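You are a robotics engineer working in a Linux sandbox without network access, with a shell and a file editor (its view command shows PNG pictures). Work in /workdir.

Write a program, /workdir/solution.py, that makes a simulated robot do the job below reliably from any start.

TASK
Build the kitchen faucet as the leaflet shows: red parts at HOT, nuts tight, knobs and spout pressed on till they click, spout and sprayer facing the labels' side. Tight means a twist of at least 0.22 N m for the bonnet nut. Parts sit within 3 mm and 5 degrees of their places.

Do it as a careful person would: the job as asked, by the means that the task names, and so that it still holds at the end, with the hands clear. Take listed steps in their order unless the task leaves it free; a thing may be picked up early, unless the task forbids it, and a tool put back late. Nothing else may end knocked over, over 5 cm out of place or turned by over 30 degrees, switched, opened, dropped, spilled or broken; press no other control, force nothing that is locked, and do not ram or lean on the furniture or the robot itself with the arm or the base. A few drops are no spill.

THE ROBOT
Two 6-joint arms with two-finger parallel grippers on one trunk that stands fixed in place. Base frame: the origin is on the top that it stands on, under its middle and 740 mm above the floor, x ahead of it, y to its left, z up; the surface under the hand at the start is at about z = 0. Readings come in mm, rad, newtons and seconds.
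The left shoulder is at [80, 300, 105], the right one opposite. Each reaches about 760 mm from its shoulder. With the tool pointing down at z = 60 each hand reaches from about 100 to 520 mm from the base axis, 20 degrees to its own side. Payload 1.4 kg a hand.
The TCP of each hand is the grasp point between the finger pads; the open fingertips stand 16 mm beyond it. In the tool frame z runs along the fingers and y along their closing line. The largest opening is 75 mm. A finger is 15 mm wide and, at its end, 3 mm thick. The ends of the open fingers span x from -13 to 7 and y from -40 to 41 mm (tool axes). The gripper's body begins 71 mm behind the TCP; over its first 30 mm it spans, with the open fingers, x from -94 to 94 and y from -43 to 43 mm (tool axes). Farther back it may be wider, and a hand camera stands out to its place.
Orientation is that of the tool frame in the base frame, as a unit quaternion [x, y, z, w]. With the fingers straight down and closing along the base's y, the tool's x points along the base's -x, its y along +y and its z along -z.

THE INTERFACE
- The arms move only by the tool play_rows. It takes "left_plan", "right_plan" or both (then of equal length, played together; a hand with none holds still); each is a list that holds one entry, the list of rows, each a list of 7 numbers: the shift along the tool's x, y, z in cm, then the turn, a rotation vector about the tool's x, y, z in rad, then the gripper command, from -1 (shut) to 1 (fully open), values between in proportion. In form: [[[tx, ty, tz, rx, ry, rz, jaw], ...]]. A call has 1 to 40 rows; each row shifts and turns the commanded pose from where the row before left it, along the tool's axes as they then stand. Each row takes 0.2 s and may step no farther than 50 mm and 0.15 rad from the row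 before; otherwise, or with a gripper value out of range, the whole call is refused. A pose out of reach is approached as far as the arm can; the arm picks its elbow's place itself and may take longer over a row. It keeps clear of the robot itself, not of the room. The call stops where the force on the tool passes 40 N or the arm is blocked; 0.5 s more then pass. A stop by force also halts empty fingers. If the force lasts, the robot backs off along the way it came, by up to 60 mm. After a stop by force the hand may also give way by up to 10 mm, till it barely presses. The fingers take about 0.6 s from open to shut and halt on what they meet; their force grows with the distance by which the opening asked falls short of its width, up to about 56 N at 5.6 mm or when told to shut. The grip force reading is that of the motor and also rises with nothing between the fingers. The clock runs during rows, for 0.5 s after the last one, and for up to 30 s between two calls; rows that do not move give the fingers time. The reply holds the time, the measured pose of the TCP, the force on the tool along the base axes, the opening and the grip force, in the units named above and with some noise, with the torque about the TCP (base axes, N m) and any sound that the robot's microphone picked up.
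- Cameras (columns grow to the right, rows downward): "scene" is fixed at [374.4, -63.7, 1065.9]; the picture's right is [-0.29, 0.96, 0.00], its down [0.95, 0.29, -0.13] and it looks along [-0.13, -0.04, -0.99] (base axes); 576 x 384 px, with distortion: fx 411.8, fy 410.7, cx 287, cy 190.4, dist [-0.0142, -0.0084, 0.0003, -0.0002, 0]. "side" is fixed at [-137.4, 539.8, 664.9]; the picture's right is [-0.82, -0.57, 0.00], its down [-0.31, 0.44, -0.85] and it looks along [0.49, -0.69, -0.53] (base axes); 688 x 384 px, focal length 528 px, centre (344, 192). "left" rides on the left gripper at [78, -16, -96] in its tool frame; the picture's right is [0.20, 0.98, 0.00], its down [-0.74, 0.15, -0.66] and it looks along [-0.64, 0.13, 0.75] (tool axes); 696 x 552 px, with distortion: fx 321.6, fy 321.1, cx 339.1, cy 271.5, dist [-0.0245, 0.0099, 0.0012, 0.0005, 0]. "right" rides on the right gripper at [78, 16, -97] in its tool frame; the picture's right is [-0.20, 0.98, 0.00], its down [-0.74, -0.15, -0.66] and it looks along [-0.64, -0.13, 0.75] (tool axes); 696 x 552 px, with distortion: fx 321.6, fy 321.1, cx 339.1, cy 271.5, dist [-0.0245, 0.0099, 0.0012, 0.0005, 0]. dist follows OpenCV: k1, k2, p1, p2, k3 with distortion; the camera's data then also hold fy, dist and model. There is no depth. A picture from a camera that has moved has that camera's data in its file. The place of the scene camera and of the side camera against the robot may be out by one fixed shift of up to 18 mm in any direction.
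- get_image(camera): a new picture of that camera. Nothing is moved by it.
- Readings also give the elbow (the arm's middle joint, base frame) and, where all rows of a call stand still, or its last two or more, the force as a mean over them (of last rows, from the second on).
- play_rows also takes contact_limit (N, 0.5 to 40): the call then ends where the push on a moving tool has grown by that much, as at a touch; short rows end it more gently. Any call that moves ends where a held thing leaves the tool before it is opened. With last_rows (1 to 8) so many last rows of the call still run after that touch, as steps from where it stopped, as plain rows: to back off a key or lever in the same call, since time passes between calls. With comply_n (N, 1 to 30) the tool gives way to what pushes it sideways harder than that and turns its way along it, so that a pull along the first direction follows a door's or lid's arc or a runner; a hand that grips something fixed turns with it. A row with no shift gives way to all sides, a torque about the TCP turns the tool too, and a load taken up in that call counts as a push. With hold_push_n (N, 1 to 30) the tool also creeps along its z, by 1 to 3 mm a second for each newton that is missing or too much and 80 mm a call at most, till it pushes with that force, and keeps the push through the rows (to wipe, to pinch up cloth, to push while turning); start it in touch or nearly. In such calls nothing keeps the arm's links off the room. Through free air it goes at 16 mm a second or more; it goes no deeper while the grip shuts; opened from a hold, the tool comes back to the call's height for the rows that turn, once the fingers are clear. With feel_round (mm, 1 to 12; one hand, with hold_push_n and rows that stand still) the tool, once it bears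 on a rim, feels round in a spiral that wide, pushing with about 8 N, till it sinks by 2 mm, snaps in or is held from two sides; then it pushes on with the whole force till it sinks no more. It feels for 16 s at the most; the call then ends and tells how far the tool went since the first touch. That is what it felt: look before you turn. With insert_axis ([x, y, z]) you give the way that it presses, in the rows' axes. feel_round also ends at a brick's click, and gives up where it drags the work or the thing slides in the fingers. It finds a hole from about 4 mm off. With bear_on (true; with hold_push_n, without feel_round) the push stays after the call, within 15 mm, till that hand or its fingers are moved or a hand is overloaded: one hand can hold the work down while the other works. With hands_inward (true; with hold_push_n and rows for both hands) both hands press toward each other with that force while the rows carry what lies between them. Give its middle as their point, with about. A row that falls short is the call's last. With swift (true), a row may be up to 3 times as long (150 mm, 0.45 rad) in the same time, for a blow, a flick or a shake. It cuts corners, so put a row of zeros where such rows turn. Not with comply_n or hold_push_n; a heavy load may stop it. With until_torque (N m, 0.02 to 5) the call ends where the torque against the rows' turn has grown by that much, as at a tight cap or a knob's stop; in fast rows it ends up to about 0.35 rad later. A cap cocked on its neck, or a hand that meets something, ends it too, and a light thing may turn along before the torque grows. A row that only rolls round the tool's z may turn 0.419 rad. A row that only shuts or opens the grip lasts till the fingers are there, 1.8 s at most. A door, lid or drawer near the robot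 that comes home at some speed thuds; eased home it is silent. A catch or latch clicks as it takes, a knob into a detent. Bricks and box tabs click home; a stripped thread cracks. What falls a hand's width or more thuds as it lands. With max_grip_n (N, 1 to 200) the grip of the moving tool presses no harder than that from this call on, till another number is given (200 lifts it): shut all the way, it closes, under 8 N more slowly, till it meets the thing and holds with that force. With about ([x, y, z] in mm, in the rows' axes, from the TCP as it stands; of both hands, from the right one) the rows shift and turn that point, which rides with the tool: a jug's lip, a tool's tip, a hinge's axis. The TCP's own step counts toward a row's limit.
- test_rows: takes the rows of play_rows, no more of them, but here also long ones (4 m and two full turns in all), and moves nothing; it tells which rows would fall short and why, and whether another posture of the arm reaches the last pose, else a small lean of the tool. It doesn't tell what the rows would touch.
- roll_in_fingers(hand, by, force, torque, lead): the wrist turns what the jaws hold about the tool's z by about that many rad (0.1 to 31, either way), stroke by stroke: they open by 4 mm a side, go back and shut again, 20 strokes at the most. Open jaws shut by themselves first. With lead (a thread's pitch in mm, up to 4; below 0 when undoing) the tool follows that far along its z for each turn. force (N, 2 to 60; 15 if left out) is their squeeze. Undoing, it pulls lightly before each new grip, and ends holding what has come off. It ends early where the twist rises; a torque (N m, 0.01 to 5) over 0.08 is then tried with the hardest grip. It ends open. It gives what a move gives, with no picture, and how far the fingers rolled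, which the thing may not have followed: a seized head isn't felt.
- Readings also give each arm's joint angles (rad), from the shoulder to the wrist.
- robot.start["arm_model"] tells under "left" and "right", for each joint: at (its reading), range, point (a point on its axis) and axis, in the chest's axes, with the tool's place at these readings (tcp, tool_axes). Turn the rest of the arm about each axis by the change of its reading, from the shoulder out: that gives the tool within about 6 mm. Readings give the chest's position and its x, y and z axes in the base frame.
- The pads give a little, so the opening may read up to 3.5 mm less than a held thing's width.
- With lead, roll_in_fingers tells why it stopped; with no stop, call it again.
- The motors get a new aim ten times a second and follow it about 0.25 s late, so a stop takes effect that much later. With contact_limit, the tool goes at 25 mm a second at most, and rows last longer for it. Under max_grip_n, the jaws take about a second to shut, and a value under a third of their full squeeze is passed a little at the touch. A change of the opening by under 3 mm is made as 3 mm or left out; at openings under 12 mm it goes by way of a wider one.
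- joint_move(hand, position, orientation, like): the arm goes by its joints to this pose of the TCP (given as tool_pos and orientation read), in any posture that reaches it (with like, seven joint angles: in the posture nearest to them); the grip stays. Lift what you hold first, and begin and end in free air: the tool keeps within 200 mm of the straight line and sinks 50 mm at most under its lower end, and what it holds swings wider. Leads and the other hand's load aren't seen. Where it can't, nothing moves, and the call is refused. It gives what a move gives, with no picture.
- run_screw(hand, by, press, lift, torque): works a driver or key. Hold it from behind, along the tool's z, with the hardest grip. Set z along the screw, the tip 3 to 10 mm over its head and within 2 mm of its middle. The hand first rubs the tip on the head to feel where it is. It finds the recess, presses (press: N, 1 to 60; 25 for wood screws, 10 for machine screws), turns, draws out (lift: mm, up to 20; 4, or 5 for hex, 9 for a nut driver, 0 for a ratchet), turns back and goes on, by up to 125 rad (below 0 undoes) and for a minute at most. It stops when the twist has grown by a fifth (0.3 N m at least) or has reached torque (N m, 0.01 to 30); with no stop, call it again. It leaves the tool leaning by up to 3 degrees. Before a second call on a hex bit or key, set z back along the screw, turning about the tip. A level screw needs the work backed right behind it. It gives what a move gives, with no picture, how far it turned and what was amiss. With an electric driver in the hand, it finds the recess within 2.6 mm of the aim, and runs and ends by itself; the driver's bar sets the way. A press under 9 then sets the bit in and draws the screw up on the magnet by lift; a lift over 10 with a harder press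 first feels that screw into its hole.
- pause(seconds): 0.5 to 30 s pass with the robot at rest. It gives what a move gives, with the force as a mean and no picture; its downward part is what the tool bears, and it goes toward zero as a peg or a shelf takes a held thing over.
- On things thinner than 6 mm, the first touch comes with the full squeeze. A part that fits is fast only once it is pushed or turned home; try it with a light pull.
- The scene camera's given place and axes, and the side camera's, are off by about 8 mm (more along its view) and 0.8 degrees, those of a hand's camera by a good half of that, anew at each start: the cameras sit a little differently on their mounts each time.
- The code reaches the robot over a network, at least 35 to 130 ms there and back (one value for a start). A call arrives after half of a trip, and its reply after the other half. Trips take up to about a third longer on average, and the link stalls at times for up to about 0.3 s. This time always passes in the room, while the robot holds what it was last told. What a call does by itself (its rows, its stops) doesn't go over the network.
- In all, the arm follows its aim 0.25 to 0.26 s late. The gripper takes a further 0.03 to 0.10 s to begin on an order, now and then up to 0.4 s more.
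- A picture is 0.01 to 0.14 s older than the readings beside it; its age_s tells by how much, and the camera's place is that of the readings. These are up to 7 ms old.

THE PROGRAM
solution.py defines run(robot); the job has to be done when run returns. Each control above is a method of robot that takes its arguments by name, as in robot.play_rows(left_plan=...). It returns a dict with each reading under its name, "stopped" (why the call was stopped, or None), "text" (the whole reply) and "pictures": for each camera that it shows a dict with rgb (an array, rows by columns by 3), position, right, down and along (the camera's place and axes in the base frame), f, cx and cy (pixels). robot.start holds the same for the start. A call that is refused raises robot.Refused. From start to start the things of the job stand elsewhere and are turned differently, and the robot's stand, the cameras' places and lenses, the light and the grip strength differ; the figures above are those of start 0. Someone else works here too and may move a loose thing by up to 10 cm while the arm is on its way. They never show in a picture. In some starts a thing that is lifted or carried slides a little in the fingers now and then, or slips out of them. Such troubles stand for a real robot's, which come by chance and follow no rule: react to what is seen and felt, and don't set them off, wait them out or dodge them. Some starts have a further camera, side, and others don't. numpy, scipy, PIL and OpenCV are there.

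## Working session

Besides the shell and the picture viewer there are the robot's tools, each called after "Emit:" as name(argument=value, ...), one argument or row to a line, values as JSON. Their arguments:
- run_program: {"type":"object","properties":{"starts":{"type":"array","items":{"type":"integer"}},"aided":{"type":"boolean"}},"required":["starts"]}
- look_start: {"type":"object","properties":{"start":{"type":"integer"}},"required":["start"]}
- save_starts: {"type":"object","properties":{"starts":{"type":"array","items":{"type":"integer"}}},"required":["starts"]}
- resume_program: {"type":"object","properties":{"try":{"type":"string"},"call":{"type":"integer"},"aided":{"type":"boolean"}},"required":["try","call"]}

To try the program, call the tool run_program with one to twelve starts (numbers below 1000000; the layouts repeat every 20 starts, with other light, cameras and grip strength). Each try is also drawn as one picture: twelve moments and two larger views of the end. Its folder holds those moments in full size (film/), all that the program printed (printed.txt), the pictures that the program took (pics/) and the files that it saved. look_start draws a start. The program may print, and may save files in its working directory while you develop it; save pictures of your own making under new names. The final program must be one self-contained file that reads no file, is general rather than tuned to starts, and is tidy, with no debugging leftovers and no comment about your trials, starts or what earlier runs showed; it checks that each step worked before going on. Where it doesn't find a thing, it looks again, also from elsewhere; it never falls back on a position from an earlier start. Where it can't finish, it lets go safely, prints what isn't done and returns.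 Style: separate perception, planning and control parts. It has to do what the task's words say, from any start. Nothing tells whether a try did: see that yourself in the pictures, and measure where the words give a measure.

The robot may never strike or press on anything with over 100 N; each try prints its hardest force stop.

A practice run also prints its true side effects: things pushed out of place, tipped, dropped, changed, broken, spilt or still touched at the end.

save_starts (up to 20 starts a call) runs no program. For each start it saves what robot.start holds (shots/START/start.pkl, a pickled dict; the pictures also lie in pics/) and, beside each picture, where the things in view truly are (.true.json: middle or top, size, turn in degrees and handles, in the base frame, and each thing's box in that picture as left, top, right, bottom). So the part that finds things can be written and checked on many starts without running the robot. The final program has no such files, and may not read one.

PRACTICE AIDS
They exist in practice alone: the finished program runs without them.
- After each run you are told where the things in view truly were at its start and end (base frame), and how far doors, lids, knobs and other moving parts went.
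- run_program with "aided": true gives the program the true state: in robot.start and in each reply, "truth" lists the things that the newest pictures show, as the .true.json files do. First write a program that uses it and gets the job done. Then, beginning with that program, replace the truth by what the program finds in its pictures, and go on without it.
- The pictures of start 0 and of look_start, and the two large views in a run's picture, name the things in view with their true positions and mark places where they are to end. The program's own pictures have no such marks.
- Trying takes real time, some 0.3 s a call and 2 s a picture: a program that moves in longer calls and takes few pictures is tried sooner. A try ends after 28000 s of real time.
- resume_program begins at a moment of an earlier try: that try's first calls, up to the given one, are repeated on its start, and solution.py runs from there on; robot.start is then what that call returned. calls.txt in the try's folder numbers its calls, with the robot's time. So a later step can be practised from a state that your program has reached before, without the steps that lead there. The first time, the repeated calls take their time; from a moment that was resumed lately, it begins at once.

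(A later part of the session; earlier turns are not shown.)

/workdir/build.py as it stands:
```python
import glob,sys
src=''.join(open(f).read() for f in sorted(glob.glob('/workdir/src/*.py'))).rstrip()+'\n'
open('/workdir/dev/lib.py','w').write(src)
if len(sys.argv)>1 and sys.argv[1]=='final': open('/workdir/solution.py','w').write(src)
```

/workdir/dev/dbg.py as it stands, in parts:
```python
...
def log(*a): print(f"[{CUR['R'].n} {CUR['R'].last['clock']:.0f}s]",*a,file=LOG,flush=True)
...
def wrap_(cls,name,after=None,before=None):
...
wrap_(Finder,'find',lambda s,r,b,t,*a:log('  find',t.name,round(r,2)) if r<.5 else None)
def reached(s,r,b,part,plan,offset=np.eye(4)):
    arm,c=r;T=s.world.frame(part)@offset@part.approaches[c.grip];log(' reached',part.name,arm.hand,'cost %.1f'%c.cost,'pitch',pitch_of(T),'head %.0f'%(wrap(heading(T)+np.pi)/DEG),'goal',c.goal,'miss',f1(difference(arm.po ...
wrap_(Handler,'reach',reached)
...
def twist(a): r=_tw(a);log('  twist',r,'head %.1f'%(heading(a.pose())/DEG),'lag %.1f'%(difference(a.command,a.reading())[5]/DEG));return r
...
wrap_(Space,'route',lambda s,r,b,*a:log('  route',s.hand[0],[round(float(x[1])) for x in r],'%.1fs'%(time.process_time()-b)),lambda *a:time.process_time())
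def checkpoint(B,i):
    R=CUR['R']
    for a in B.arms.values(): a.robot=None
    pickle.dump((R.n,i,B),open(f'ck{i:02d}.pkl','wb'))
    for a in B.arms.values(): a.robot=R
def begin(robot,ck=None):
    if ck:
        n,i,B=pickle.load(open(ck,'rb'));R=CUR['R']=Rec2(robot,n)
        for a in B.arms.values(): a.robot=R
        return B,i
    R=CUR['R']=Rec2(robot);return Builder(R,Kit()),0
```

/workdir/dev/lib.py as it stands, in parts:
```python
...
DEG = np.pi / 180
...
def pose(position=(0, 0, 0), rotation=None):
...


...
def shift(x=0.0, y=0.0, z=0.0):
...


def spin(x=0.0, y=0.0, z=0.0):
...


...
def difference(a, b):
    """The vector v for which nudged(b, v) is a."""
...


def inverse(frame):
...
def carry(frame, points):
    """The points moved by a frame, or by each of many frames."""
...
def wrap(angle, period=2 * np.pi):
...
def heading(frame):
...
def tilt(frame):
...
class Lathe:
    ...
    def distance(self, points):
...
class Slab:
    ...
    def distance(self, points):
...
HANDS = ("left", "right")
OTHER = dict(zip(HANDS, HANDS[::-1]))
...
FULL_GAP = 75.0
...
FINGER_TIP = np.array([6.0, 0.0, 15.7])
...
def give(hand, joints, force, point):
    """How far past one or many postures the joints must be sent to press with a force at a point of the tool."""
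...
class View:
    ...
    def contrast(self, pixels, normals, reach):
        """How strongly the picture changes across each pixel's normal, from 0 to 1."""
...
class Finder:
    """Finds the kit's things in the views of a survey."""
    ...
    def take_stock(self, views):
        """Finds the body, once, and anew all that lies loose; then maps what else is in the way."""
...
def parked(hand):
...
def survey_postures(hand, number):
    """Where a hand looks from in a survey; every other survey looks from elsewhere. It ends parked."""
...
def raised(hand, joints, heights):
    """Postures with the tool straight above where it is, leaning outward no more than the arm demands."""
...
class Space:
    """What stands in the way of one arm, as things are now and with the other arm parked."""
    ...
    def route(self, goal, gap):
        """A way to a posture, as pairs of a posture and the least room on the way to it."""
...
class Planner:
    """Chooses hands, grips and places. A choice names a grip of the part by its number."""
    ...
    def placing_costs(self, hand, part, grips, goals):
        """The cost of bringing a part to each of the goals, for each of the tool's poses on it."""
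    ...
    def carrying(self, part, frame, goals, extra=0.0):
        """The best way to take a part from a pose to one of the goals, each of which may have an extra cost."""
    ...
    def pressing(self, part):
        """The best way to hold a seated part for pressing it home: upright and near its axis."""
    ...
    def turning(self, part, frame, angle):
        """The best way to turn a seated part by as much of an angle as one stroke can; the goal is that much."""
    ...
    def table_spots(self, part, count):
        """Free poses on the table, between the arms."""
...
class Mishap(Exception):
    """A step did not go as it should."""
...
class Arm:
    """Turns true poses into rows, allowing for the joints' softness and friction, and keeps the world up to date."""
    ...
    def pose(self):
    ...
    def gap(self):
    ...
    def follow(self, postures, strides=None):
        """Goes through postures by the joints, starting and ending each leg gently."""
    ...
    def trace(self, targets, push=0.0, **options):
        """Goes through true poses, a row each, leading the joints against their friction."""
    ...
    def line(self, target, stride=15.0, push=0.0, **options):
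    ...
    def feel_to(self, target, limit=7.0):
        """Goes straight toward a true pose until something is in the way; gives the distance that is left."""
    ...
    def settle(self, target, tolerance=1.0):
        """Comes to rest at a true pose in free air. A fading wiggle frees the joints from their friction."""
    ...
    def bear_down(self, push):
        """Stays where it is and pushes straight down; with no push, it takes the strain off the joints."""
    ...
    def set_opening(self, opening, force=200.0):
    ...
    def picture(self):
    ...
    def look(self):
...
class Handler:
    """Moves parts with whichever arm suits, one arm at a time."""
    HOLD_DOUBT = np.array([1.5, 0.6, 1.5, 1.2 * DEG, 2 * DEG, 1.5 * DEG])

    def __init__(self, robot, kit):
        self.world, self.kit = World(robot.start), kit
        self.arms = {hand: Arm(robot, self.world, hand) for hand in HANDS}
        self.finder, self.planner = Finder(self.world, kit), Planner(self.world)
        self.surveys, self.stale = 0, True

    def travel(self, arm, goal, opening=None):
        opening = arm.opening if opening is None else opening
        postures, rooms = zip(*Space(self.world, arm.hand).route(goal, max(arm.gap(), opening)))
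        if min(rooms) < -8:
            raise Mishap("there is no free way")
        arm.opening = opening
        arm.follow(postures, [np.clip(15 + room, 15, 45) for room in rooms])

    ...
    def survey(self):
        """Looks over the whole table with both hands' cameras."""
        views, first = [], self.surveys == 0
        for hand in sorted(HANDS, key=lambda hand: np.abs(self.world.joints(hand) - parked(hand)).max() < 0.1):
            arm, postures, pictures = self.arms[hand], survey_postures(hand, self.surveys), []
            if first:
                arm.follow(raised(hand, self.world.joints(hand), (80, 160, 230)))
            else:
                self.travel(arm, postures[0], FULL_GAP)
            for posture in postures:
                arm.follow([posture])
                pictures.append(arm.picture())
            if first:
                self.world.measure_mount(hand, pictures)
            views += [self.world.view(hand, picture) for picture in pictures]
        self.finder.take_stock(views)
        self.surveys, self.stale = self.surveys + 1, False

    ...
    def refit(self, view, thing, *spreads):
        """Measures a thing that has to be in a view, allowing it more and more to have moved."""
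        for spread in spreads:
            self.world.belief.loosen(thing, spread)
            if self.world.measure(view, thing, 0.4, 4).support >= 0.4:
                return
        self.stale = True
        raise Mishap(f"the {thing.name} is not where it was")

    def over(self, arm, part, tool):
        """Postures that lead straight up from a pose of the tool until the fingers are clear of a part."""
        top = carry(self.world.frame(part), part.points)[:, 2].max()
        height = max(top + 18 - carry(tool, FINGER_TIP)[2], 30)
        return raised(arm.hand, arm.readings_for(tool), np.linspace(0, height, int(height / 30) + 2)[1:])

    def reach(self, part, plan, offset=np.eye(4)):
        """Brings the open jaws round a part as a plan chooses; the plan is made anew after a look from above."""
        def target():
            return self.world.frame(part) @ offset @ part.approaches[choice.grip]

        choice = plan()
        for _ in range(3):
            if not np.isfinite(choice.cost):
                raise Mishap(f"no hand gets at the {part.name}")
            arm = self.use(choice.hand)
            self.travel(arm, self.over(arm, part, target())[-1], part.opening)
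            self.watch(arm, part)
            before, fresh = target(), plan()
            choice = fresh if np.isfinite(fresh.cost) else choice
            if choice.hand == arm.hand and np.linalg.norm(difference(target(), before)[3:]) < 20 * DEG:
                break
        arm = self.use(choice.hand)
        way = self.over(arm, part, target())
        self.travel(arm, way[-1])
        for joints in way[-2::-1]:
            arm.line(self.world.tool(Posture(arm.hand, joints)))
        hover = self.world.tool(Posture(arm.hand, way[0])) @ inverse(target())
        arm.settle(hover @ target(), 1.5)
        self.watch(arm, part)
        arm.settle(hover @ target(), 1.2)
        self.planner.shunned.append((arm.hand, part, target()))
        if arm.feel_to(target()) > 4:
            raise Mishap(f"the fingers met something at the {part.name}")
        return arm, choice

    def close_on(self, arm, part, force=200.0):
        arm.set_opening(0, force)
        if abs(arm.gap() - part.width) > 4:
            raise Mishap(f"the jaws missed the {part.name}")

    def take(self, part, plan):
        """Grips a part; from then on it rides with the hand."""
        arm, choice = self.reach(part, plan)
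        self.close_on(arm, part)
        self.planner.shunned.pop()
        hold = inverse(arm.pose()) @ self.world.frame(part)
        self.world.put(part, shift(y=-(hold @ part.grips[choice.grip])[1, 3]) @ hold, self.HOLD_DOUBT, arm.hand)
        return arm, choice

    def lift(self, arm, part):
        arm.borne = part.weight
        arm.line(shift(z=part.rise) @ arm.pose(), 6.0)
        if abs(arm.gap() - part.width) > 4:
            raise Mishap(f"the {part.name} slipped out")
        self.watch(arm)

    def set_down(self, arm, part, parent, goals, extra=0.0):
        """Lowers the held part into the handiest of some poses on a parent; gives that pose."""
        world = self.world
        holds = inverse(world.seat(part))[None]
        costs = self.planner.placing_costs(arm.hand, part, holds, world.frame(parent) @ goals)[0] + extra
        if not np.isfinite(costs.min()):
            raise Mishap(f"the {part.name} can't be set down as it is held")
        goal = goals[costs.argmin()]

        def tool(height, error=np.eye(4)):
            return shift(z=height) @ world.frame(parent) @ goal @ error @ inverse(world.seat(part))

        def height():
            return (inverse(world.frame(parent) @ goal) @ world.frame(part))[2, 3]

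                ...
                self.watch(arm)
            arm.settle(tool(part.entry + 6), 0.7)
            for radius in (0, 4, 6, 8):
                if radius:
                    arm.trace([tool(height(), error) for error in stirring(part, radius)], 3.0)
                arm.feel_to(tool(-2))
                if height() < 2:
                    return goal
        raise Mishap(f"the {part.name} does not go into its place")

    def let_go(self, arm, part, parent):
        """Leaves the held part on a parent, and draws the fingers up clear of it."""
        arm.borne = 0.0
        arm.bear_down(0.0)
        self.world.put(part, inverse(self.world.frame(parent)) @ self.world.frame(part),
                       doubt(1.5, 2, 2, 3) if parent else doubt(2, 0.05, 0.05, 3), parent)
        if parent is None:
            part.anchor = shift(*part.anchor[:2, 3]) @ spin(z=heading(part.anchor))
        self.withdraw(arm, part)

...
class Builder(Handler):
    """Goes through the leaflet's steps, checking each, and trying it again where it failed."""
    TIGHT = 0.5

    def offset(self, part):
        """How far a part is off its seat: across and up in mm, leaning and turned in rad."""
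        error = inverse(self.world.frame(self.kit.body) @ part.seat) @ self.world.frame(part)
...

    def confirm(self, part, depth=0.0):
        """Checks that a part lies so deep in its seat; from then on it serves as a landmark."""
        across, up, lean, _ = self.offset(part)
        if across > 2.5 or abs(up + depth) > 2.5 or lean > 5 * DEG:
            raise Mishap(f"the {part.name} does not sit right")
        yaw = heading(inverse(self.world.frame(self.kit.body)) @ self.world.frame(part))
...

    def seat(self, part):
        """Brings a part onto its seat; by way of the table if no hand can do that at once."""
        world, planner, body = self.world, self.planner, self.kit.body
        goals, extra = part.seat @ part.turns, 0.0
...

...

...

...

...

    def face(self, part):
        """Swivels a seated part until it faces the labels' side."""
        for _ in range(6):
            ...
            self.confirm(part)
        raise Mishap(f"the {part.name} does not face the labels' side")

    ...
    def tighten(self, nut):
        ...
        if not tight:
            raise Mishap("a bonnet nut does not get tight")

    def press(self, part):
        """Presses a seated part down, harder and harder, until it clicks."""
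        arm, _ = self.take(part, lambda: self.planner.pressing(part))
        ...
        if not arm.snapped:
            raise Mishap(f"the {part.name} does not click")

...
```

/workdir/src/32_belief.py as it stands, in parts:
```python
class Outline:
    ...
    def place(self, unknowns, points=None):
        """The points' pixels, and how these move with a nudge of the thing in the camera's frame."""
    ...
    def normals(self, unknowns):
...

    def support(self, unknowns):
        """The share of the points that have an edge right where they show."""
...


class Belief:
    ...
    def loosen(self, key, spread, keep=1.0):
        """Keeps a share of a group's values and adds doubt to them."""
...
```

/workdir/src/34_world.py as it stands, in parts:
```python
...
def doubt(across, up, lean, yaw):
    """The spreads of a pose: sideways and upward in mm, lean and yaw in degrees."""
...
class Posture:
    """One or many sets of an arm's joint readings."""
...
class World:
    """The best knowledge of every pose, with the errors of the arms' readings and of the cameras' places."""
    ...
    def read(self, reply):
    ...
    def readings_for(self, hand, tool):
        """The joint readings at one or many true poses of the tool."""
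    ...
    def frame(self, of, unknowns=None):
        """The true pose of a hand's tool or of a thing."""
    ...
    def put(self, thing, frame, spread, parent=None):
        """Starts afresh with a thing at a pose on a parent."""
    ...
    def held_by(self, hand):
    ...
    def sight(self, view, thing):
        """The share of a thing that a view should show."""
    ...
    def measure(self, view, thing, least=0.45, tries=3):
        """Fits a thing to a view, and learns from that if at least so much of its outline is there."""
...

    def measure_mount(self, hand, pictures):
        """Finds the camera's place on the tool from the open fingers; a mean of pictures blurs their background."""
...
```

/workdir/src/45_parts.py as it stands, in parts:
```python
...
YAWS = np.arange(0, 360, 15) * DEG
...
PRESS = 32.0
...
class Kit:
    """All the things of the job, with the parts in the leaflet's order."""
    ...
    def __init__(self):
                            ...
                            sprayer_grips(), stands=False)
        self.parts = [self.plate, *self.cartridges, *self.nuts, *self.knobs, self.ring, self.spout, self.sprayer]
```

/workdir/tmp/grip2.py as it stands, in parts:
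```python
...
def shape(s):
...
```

```bash
cd /workdir && python3 - <<'E'
import re
p='src/34_world.py';s=open(p).read()
s=s.replace('''    def measure_mount(self''','''    def better_yaw(self, view, thing):
        """Tries all yaws of a thing whose yaw shows only in small features. Tells whether another one was taken."""
        anchor, yaws, merits = thing.anchor, np.arange(0, thing.symmetry, 6 * DEG), []
        for yaw in yaws:
            thing.anchor = anchor @ spin(z=yaw)
            outline = self.outline(view, thing, self.belief.mean)
            merits.append(outline.boldness(self.belief.mean) if outline else 0.0)
        better = max(merits) > merits[0] + 3
        thing.anchor = anchor @ spin(z=yaws[np.argmax(merits)]) if better else anchor
        self.last_merits = merits
        return better

    def measure_mount(self''')
open(p,'w').write(s)
p='src/32_belief.py';s=open(p).read()
s=s.replace('''    def support(self, unknowns):''','''    def boldness(self, unknowns):
        """The contrast across all of the outline, less what plain ground would give."""
        return np.sum(self.view.contrast(self.place(unknowns)[0], self.normals(unknowns), 1.3) - 0.33)

    def support(self, unknowns):''')
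open(p,'w').write(s)
p='src/45_parts.py';s=open(p).read()
s=s.replace('''        self.parts = [self.plate,''','''        self.keyed = [*self.cartridges, self.sprayer]
        self.parts = [self.plate,''')
open(p,'w').write(s)
E
cat > src/70_job.py <<'E'


# ======================================================================================
# Control: looking, taking and setting down
# ======================================================================================

class Handler:
    """Moves parts with whichever arm suits, one arm at a time."""
    HOLD_DOUBT = np.array([1.5, 0.6, 1.5, 1.2 * DEG, 2 * DEG, 1.5 * DEG])

    def __init__(self, robot, kit):
        self.world, self.kit = World(robot.start), kit
        self.arms = {hand: Arm(robot, self.world, hand) for hand in HANDS}
        self.finder, self.planner = Finder(self.world, kit), Planner(self.world)
        self.surveys, self.stale = 0, True

    def travel(self, arm, goal, opening=None):
        opening = arm.opening if opening is None else opening
        postures, rooms = zip(*Space(self.world, arm.hand).route(goal, max(arm.gap(), opening)))
        if min(rooms) < -8:
            raise Mishap("there is no free way")
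        arm.opening = opening
        arm.follow(postures, [np.clip(15 + room, 15, 45) for room in rooms])

    def park(self, hand):
        if np.abs(self.world.joints(hand) - parked(hand)).max() > 0.1:
            self.travel(self.arms[hand], parked(hand), None if self.world.held_by(hand) else FULL_GAP)

    def use(self, hand):
        self.park(OTHER[hand])
        return self.arms[hand]

    def survey(self):
        """Looks over the whole table with both hands' cameras."""
        views, first = [], self.surveys == 0
        for hand in sorted(HANDS, key=lambda hand: np.abs(self.world.joints(hand) - parked(hand)).max() < 0.1):
            arm, postures, pictures = self.arms[hand], survey_postures(hand, self.surveys), []
            if first:
                arm.follow(raised(hand, self.world.joints(hand), (80, 160, 230)))
            else:
                self.travel(arm, postures[0], FULL_GAP)
            for posture in postures:
                arm.follow([posture])
                pictures.append(arm.picture())
            if first:
                self.world.measure_mount(hand, pictures)
            views += [self.world.view(hand, picture) for picture in pictures]
        self.finder.take_stock(views)
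        self.surveys, self.stale = self.surveys + 1, False

    def watch(self, arm, focus=None):
        """Takes a picture and measures what is held, what is near the hand, and the thing of interest."""
        world, view, held = self.world, arm.look(), self.world.held_by(arm.hand)
        if held:
            self.refit(view, held)
        for thing in sorted(world.things, key=lambda thing: (thing is not self.kit.body, thing.parent is None)):
            near = thing.shape.distance(carry(inverse(world.frame(thing)), arm.pose()[None, :3, 3]), 200)[0] < 170
            if near and thing not in (held, focus) and world.sight(view, thing) > 0.2:
                if thing.parent is None and thing is not self.kit.body:
                    world.belief.loosen(thing, doubt(1, 0, 0, 1))
                world.measure(view, thing)
        if focus:
            self.refit(view, focus)
        return view

    def refit(self, view, thing):
        """Measures a thing that has to be in a view, allowing it more and more to have moved."""
        if thing.parent in HANDS:
            spreads = self.HOLD_DOUBT / 2, self.HOLD_DOUBT * [4, 1, 4, 2, 6, 3]
        elif thing.parent:
            spreads = doubt(0.3, 0.5, 0.3, 2), doubt(2, 4, 2, 15)
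        else:
            spreads = doubt(2, 0, 0, 2), doubt(12, 0.5, 0.5, 15)
        for spread in spreads:
            self.world.belief.loosen(thing, spread)
            if self.world.measure(view, thing, 0.4, 4).support >= 0.4:
                if thing in self.kit.keyed and thing.parent is not self.kit.body and self.world.better_yaw(view, thing):
                    self.world.belief.loosen(thing, spreads[0] + doubt(0, 0, 0, 3))
                    self.world.measure(view, thing)
                return
        self.stale = True
        raise Mishap(f"the {thing.name} is not where it was")

    def over(self, arm, part, tool):
        """Postures that lead straight up from a pose of the tool until the fingers are clear of a part."""
        top = carry(self.world.frame(part), part.points)[:, 2].max()
        height = max(top + 18 - carry(tool, FINGER_TIP)[2], 30)
        return raised(arm.hand, arm.readings_for(tool), np.linspace(0, height, int(height / 30) + 2)[1:])

    def reach(self, part, plan, place=None):
        """Brings the open jaws round a part as a plan chooses; the plan is made anew after a look from above."""
        def target():
            return (place() if place else self.world.frame(part)) @ part.approaches[choice.grip]

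        choice = plan()
        for _ in range(3):
            if not np.isfinite(choice.cost):
                raise Mishap(f"no hand gets at the {part.name}")
            arm = self.use(choice.hand)
            self.travel(arm, self.over(arm, part, target())[-1], part.opening)
            self.watch(arm, part)
            fresh = plan()
            choice = fresh if np.isfinite(fresh.cost) else choice
            if choice.hand == arm.hand and np.linalg.norm(difference(target(), arm.pose())[3:]) < 35 * DEG:
                break
        arm = self.use(choice.hand)
        way = self.over(arm, part, target())
        self.travel(arm, way[-1])
        for joints in way[-2::-1]:
            arm.line(self.world.tool(Posture(arm.hand, joints)))
        hover, before = self.world.tool(Posture(arm.hand, way[0])) @ inverse(target()), target()
        arm.settle(hover @ target(), 1.5)
        self.watch(arm, part)
        if np.linalg.norm(difference(target(), before)[3:]) > 15 * DEG:
            raise Mishap(f"the {part.name} is turned otherwise than it seemed")
        arm.settle(hover @ target(), 1.2)
        self.planner.shunned.append((arm.hand, part, target()))
        if arm.feel_to(target()) > 4:
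            raise Mishap(f"the fingers met something at the {part.name}")
        return arm, choice

    def close_on(self, arm, part, force=200.0):
        arm.set_opening(0, force)
        if abs(arm.gap() - part.width) > 4:
            raise Mishap(f"the jaws missed the {part.name}")

    def take(self, part, plan):
        """Grips a part; from then on it rides with the hand."""
        arm, choice = self.reach(part, plan)
        self.close_on(arm, part)
        self.planner.shunned.pop()
        hold = inverse(arm.pose()) @ self.world.frame(part)
        self.world.put(part, shift(y=-(hold @ part.grips[choice.grip])[1, 3]) @ hold, self.HOLD_DOUBT, arm.hand)
        return arm, choice

    def lift(self, arm, part):
        arm.borne = part.weight
        arm.line(shift(z=part.rise) @ arm.pose(), 6.0)
        if abs(arm.gap() - part.width) > 4:
            raise Mishap(f"the {part.name} slipped out")
        self.watch(arm)

    def set_down(self, arm, part, parent, goals, extra=0.0):
        """Lowers the held part into the handiest of some poses on a parent; gives that pose."""
        world = self.world
        holds = inverse(world.seat(part))[None]
        costs = self.planner.placing_costs(arm.hand, part, holds, world.frame(parent) @ goals)[0] + extra
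        if not np.isfinite(costs.min()):
            raise Mishap(f"the {part.name} can't be set down as it is held")
        goal = goals[costs.argmin()]

        def tool(height, error=np.eye(4)):
            return shift(z=height) @ world.frame(parent) @ goal @ error @ inverse(world.seat(part))

        def height():
            return (inverse(world.frame(parent) @ goal) @ world.frame(part))[2, 3]

        self.travel(arm, raised(arm.hand, arm.readings_for(tool(part.entry + 8)), (0, 16))[-1])
        self.watch(arm)
        for _ in range(2):
            arm.line(tool(part.entry + 6))
            for tolerance in (1.2, 0.7):
                arm.settle(tool(part.entry + 6), tolerance)
                self.watch(arm)
            arm.settle(tool(part.entry + 6), 0.7)
            for size in (0, 1, 2, 3):
                if size:
                    errors = stirring(part, size, inside=height() < part.entry - 8)
                    arm.trace([tool(height(), error) for error in errors], 5.0)
                arm.feel_to(tool(-2))
                if height() < 2:
                    return goal
        arm.line(tool(part.entry + 8))
        raise Mishap(f"the {part.name} does not go into its place")

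    def let_go(self, arm, part, parent):
        """Leaves the held part on a parent, and draws the fingers up clear of it."""
        arm.borne = 0.0
        arm.bear_down(0.0)
        self.world.put(part, inverse(self.world.frame(parent)) @ self.world.frame(part),
                       doubt(1.5, 2, 2, 3) if parent else doubt(2, 0.05, 0.05, 3), parent)
        if parent is None:
            part.anchor = shift(*part.anchor[:2, 3]) @ spin(z=heading(part.anchor))
        self.withdraw(arm, part)
        self.watch(arm, part)

    def withdraw(self, arm, part):
        arm.set_opening(part.parting)
        for joints in self.over(arm, part, arm.pose()):
            arm.line(self.world.tool(Posture(arm.hand, joints)), 10.0)
        arm.set_opening(FULL_GAP)


def stirring(part, size, inside):
    """Errors of pose that lead a part round circles and rock it about its axis. Inside its seat it mostly rocks."""
    angles, reach = np.linspace(0, 2 * np.pi, 13 + 8 * size), np.linalg.norm(part.points[:, :2], axis=1).max()
    radii = np.clip(np.sin(angles / 2) * 1.5, 0, 1) * (size if inside else 2 + 2 * size)
    rock = (2.5 if inside else 1.0) * size / reach
    return [shift(radius * np.cos(2 * angle), radius * np.sin(2 * angle)) @ spin(z=rock * np.sin(angle))
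            for angle, radius in zip(angles, radii)]


def swung(axis, tool, angle, pace):
    """Poses that turn a tool about the z of a frame, by at most pace rad each."""
    angles = np.linspace(0, angle, int(np.ceil(abs(angle) / pace)) + 1)[1:]
    return [axis @ spin(z=yaw) @ inverse(axis) @ tool for yaw in angles]


# ======================================================================================
# The job
# ======================================================================================

class Builder(Handler):
    """Goes through the leaflet's steps, checking each, and trying it again where it failed."""
    SNUG, TIGHT = 0.15, 0.35

    def __init__(self, robot):
        super().__init__(robot, Kit())
        self.clicked = set()

    def offset(self, part):
        """How far a part is off its seat: across and up in mm, leaning and turned in rad."""
        error = inverse(self.world.frame(self.kit.body) @ part.seat) @ self.world.frame(part)
        return np.linalg.norm(error[:2, 3]), error[2, 3], tilt(error), wrap(heading(error), part.symmetry) if part.symmetry else 0.0

    def confirm(self, part, depth=0.0):
        """Checks that a part lies so deep in its seat; from then on it serves as a landmark."""
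        across, up, lean, _ = self.offset(part)
        if across > 2.5 or abs(up + depth) > 2.5 or lean > 5 * DEG:
            raise Mishap(f"the {part.name} does not sit right")
        yaw = heading(inverse(self.world.frame(self.kit.body)) @ self.world.frame(part))
        self.world.put(part, part.seat @ shift(z=-depth) @ spin(z=yaw), doubt(0.4, 1, 0.5, 1.5), self.kit.body)

    def seat(self, part):
        """Brings a part onto its seat; by way of the table if no hand can do that at once."""
        world, planner, body = self.world, self.planner, self.kit.body
        goals, extra = part.seat @ part.turns, 0.0
        if not part.stands:
            goals, extra = part.seat @ np.array([spin(z=yaw) for yaw in YAWS]), (YAWS > 0) + 0.3 * np.abs(wrap(YAWS))

        def direct():
            return planner.carrying(part, world.frame(part), world.frame(body) @ goals, extra)

        if part.stands and direct().cost > 5:
            spots = planner.table_spots(part, 8)
            onward = np.repeat([planner.carrying(part, spot, world.frame(body) @ goals).cost for spot in spots], len(part.turns))
            spots = (spots[:, None] @ part.turns).reshape(-1, 4, 4)

            def relay():
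                return planner.carrying(part, world.frame(part), spots, onward)

            if len(spots) and relay().cost + 1 < direct().cost:
                arm, _ = self.take(part, relay)
                self.lift(arm, part)
                self.set_down(arm, part, None, spots, onward)
                self.let_go(arm, part, None)
        arm, _ = self.take(part, direct)
        self.lift(arm, part)
        arm.snapped = False
        self.set_down(arm, part, body, goals, extra)
        if arm.snapped:
            self.clicked.add(part)
        self.let_go(arm, part, body)
        self.confirm(part, self.depth(part))

    def depth(self, part):
        return self.kit.SNAP_TRAVEL if part in self.clicked else 0.0

    def face(self, part):
        """Swivels a seated part until it faces the labels' side."""
        for _ in range(6):
            if abs(self.offset(part)[3]) < 2.5 * DEG:
                return
            arm, choice = self.take(part, lambda: self.planner.turning(part, self.world.frame(part), -self.offset(part)[3]))
            arm.trace(swung(self.world.frame(part), arm.pose(), choice.goal, 0.08))
            self.let_go(arm, part, self.kit.body)
            self.confirm(part, self.depth(part))
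        raise Mishap(f"the {part.name} does not face the labels' side")

    def tighten(self, nut):
        """Screws a nut down, stroke by stroke: quickly in a light grip until it is snug, then slowly in a hard one."""
        def axis():
            return self.world.frame(self.kit.body) @ nut.seat @ shift(z=1.5 - self.kit.NUT_TRAVEL)

        def go_back():
            arm.bear_down(0.0)
            arm.set_opening(nut.opening)
            turned = wrap(heading(inverse(axis()) @ arm.pose() @ inverse(start) @ axis()) - choice.goal / 2) + choice.goal / 2
            arm.trace(swung(axis(), start, turned, 0.13)[-2::-1] + [start])
            return abs(turned)

        arm, choice = self.reach(nut, lambda: self.planner.turning(nut, axis(), -210 * DEG), axis)
        self.planner.shunned.pop()
        start, total, tight = axis() @ nut.grips[choice.grip], 0.0, False
        while total < 12 * np.pi and not tight:
            self.close_on(arm, nut, 25.0)
            snug = not arm.trace(swung(axis(), start, choice.goal, 0.11), 1.5, until_torque=self.SNUG)
            total += max(go_back(), 0.5)
            if snug:
                self.close_on(arm, nut)
                tight = not arm.trace(swung(axis(), start, max(choice.goal, -0.9), 0.025), 1.5, until_torque=self.TIGHT)
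                arm.twist()
                total += go_back()
        self.world.put(nut, nut.seat @ shift(z=-self.kit.NUT_TRAVEL), doubt(0.5, 3, 1, 0.1), self.kit.body)
        self.withdraw(arm, nut)
        self.watch(arm, nut)
        self.confirm(nut, self.kit.NUT_TRAVEL)
        if not tight:
            raise Mishap("a bonnet nut does not get tight")

    def press(self, part):
        """Presses a seated part down, harder and harder, until it clicks."""
        if part in self.clicked:
            return
        arm, _ = self.take(part, lambda: self.planner.pressing(part))
        arm.snapped = False
        for push in np.linspace(0, PRESS, 6)[1:]:
            if not arm.snapped:
                arm.bear_down(push)
        if arm.snapped:
            self.clicked.add(part)
        self.let_go(arm, part, self.kit.body)
        self.confirm(part, self.depth(part))
        if not arm.snapped:
            raise Mishap(f"the {part.name} does not click")

    def steps(self):
        kit = self.kit
        return ([(self.seat, part) for part in (kit.plate, *kit.cartridges)]
                + [(step, nut) for nut in kit.nuts for step in (self.seat, self.tighten)]
                + [(step, part) for part in kit.knobs for step in (self.seat, self.press)]
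                + [(self.seat, kit.ring), (self.seat, kit.spout), (self.face, kit.spout), (self.press, kit.spout),
                   (self.face, kit.spout), (self.seat, kit.sprayer), (self.face, kit.sprayer)])
E
python3 - <<'E'
p='/workdir/dev/dbg.py';s=open(p).read()
s=s.replace('''def reached(s,r,b,part,plan,offset=np.eye(4)):
    arm,c=r;T=s.world.frame(part)@offset@part.approaches[c.grip]''','''def reached(s,r,b,part,plan,place=None):
    arm,c=r;T=(place() if place else s.world.frame(part))@part.approaches[c.grip]''')
s=s.replace("return Builder(R,Kit()),0","return Builder(R),0")
s=s.replace('''def checkpoint(B,i):''','''def truth_of(name):
    return [t for t in (CUR['R'].truth or []) if t['name']==name]
def yawed(W,r,b,v,t):
    m=np.array(W.last_merits);tr=truth_of(t.name)
    log('   yaw',t.name,'was %.0f now %.0f'%(b/DEG,heading(W.frame(t))/DEG),'true',[round(x['yaw']+90) for x in tr],' '.join('%.0f'%x for x in (m-np.median(m))[::1 if len(m)<40 else 2]))
wrap_(World,'better_yaw',yawed,lambda W,v,t:heading(W.frame(t)))
def traced(a,r,b,T,push=0,**k):
    if 'until_torque' in k: log('  stroke',len(T),'rows ->',r,'turned %.1f'%(difference(a.pose(),b)[5]/DEG),'F',a.reply[a.hand+'_force'],'T',a.reply[a.hand+'_wrist_torque'],'gap',a.gap())
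wrap_(Arm,'trace',traced,lambda a,*x,**k:a.pose())
def checkpoint(B,i):''')
open(p,'w').write(s)
E
python3 build.py
```

```text
(no output)
```

Emit:
run_program(
  starts=[5,0],
  aided=true,
)

```text
start 5: the program ran to its end; ended at 622 s after 336 calls; force stops 0; side effects: none; picture: runs/026_start5/film.png
truly, at the start (base frame, mm): deck plate middle [257.0, -130.0, 13.0], turned 96.0 degrees; red cartridge middle [160.0, -85.0, 27.0], turned -21.0 degrees; blue cartridge middle [165.0, 91.0, 27.0], turned 167.0 degrees; spout ring middle [171.0, -237.0, 8.0], turned -164.0 degrees; side sprayer middle [247.0, -362.0, 60.0], turned -85.0 degrees; bonnet nut middle [239.0, 185.0, 6.0], turned -120.0 degrees; red knob middle [356.0, 99.0, 19.0], turned 84.0 degrees; bonnet nut middle [84.0, 109.0, 6.0], turned 65.0 degrees; blue knob middle [278.0, 96.0, 19.0], turned 105.0 degrees; spout middle [451.0, -342.0, 100.0], turned 177.0 degrees; panel cover middle [345.0, 345.0, 30.0], turned -180.0 degrees; cover rest middle [345.0, 345.0, 9.0], turned -90.0 degrees; parts holder middle [392.0, -400.0, 15.0], turned -93.0 degrees; faucet leaflet middle [594.0, -23.0, 133.0], turned -86.0 degrees; panel leaflet middle [614.0, 620.0, 133.0], turned -90.0 degrees
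truly, at the end (base frame, mm): deck plate middle [376.0, -94.0, 58.0], turned 90.0 degrees; red cartridge middle [375.0, 7.0, 80.0], turned -93.0 degrees; blue cartridge middle [375.0, -197.0, 80.0], turned 87.0 degrees; spout ring middle [171.0, -237.0, 8.0], turned -164.0 degrees; side sprayer middle [247.0, -362.0, 60.0], turned -85.0 degrees; bonnet nut middle [375.0, 7.0, 77.0], turned 159.0 degrees; red knob middle [375.0, 7.0, 107.0], turned 69.0 degrees; bonnet nut middle [375.0, -197.0, 77.0], turned 120.0 degrees; blue knob middle [278.0, 96.0, 19.0], turned 105.0 degrees; spout middle [451.0, -342.0, 100.0], turned 177.0 degrees; cover rest middle [345.0, 345.0, 9.0], turned -90.0 degrees; panel cover middle [345.0, 345.0, 30.0], turned -180.0 degrees; faucet leaflet middle [594.0, -23.0, 133.0], turned -86.0 degrees
failed Mishap('the fingers met something at the blue knob')

start 0: the program ran to its end; ended at 91 s after 42 calls; force stops 0; side effects: none; picture: runs/026_start0/film.png
truly, at the start (base frame, mm): deck plate middle [219.0, -155.0, 13.0], turned 130.0 degrees; red cartridge middle [63.0, -55.0, 27.0], turned 13.0 degrees; blue cartridge middle [349.0, 22.0, 27.0], turned -97.0 degrees; spout ring middle [233.0, -355.0, 8.0], turned -36.0 degrees; side sprayer middle [457.0, -458.0, 60.0], turned 77.0 degrees; bonnet nut middle [249.0, 62.0, 6.0], turned -86.0 degrees; red knob middle [441.0, -144.0, 19.0], turned -178.0 degrees; bonnet nut middle [363.0, 127.0, 6.0], turned -76.0 degrees; blue knob middle [452.0, 14.0, 19.0], turned 61.0 degrees; spout middle [352.0, -420.0, 101.0], turned 162.0 degrees; panel cover middle [345.0, 245.0, 30.0], turned -180.0 degrees; cover rest middle [345.0, 245.0, 9.0],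 turned -90.0 degrees; faucet leaflet middle [615.0, -228.0, 133.0], turned -91.0 degrees; parts holder middle [281.0, -461.0, 15.0], turned -108.0 degrees; panel leaflet middle [614.0, 520.0, 133.0], turned -90.0 degrees
truly, at the end (base frame, mm): deck plate middle [223.0, -151.0, 13.0], turned 128.0 degrees; red cartridge middle [63.0, -55.0, 27.0], turned 13.0 degrees; blue cartridge middle [349.0, 22.0, 27.0], turned -97.0 degrees; spout ring middle [233.0, -355.0, 8.0], turned -36.0 degrees; side sprayer middle [457.0, -458.0, 60.0], turned 77.0 degrees; bonnet nut middle [249.0, 62.0, 6.0], turned -86.0 degrees; red knob middle [441.0, -144.0, 19.0], turned -178.0 degrees; bonnet nut middle [363.0, 127.0, 6.0], turned -76.0 degrees; blue knob middle [452.0, 14.0, 19.0], turned 61.0 degrees; spout middle [352.0, -420.0, 101.0], turned 162.0 degrees; parts holder middle [281.0, -461.0, 15.0], turned -108.0 degrees; faucet leaflet middle [615.0, -228.0, 133.0], turned -91.0 degrees; cover rest middle [345.0, 245.0, 9.0], turned -90.0 degrees; panel cover middle [345.0, 245.0, 30.0], turned -180.0 degrees
failed Mishap('stopped in row 6 (right hand): the held thing left the tool; the commanded pose is now the measured one')
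```

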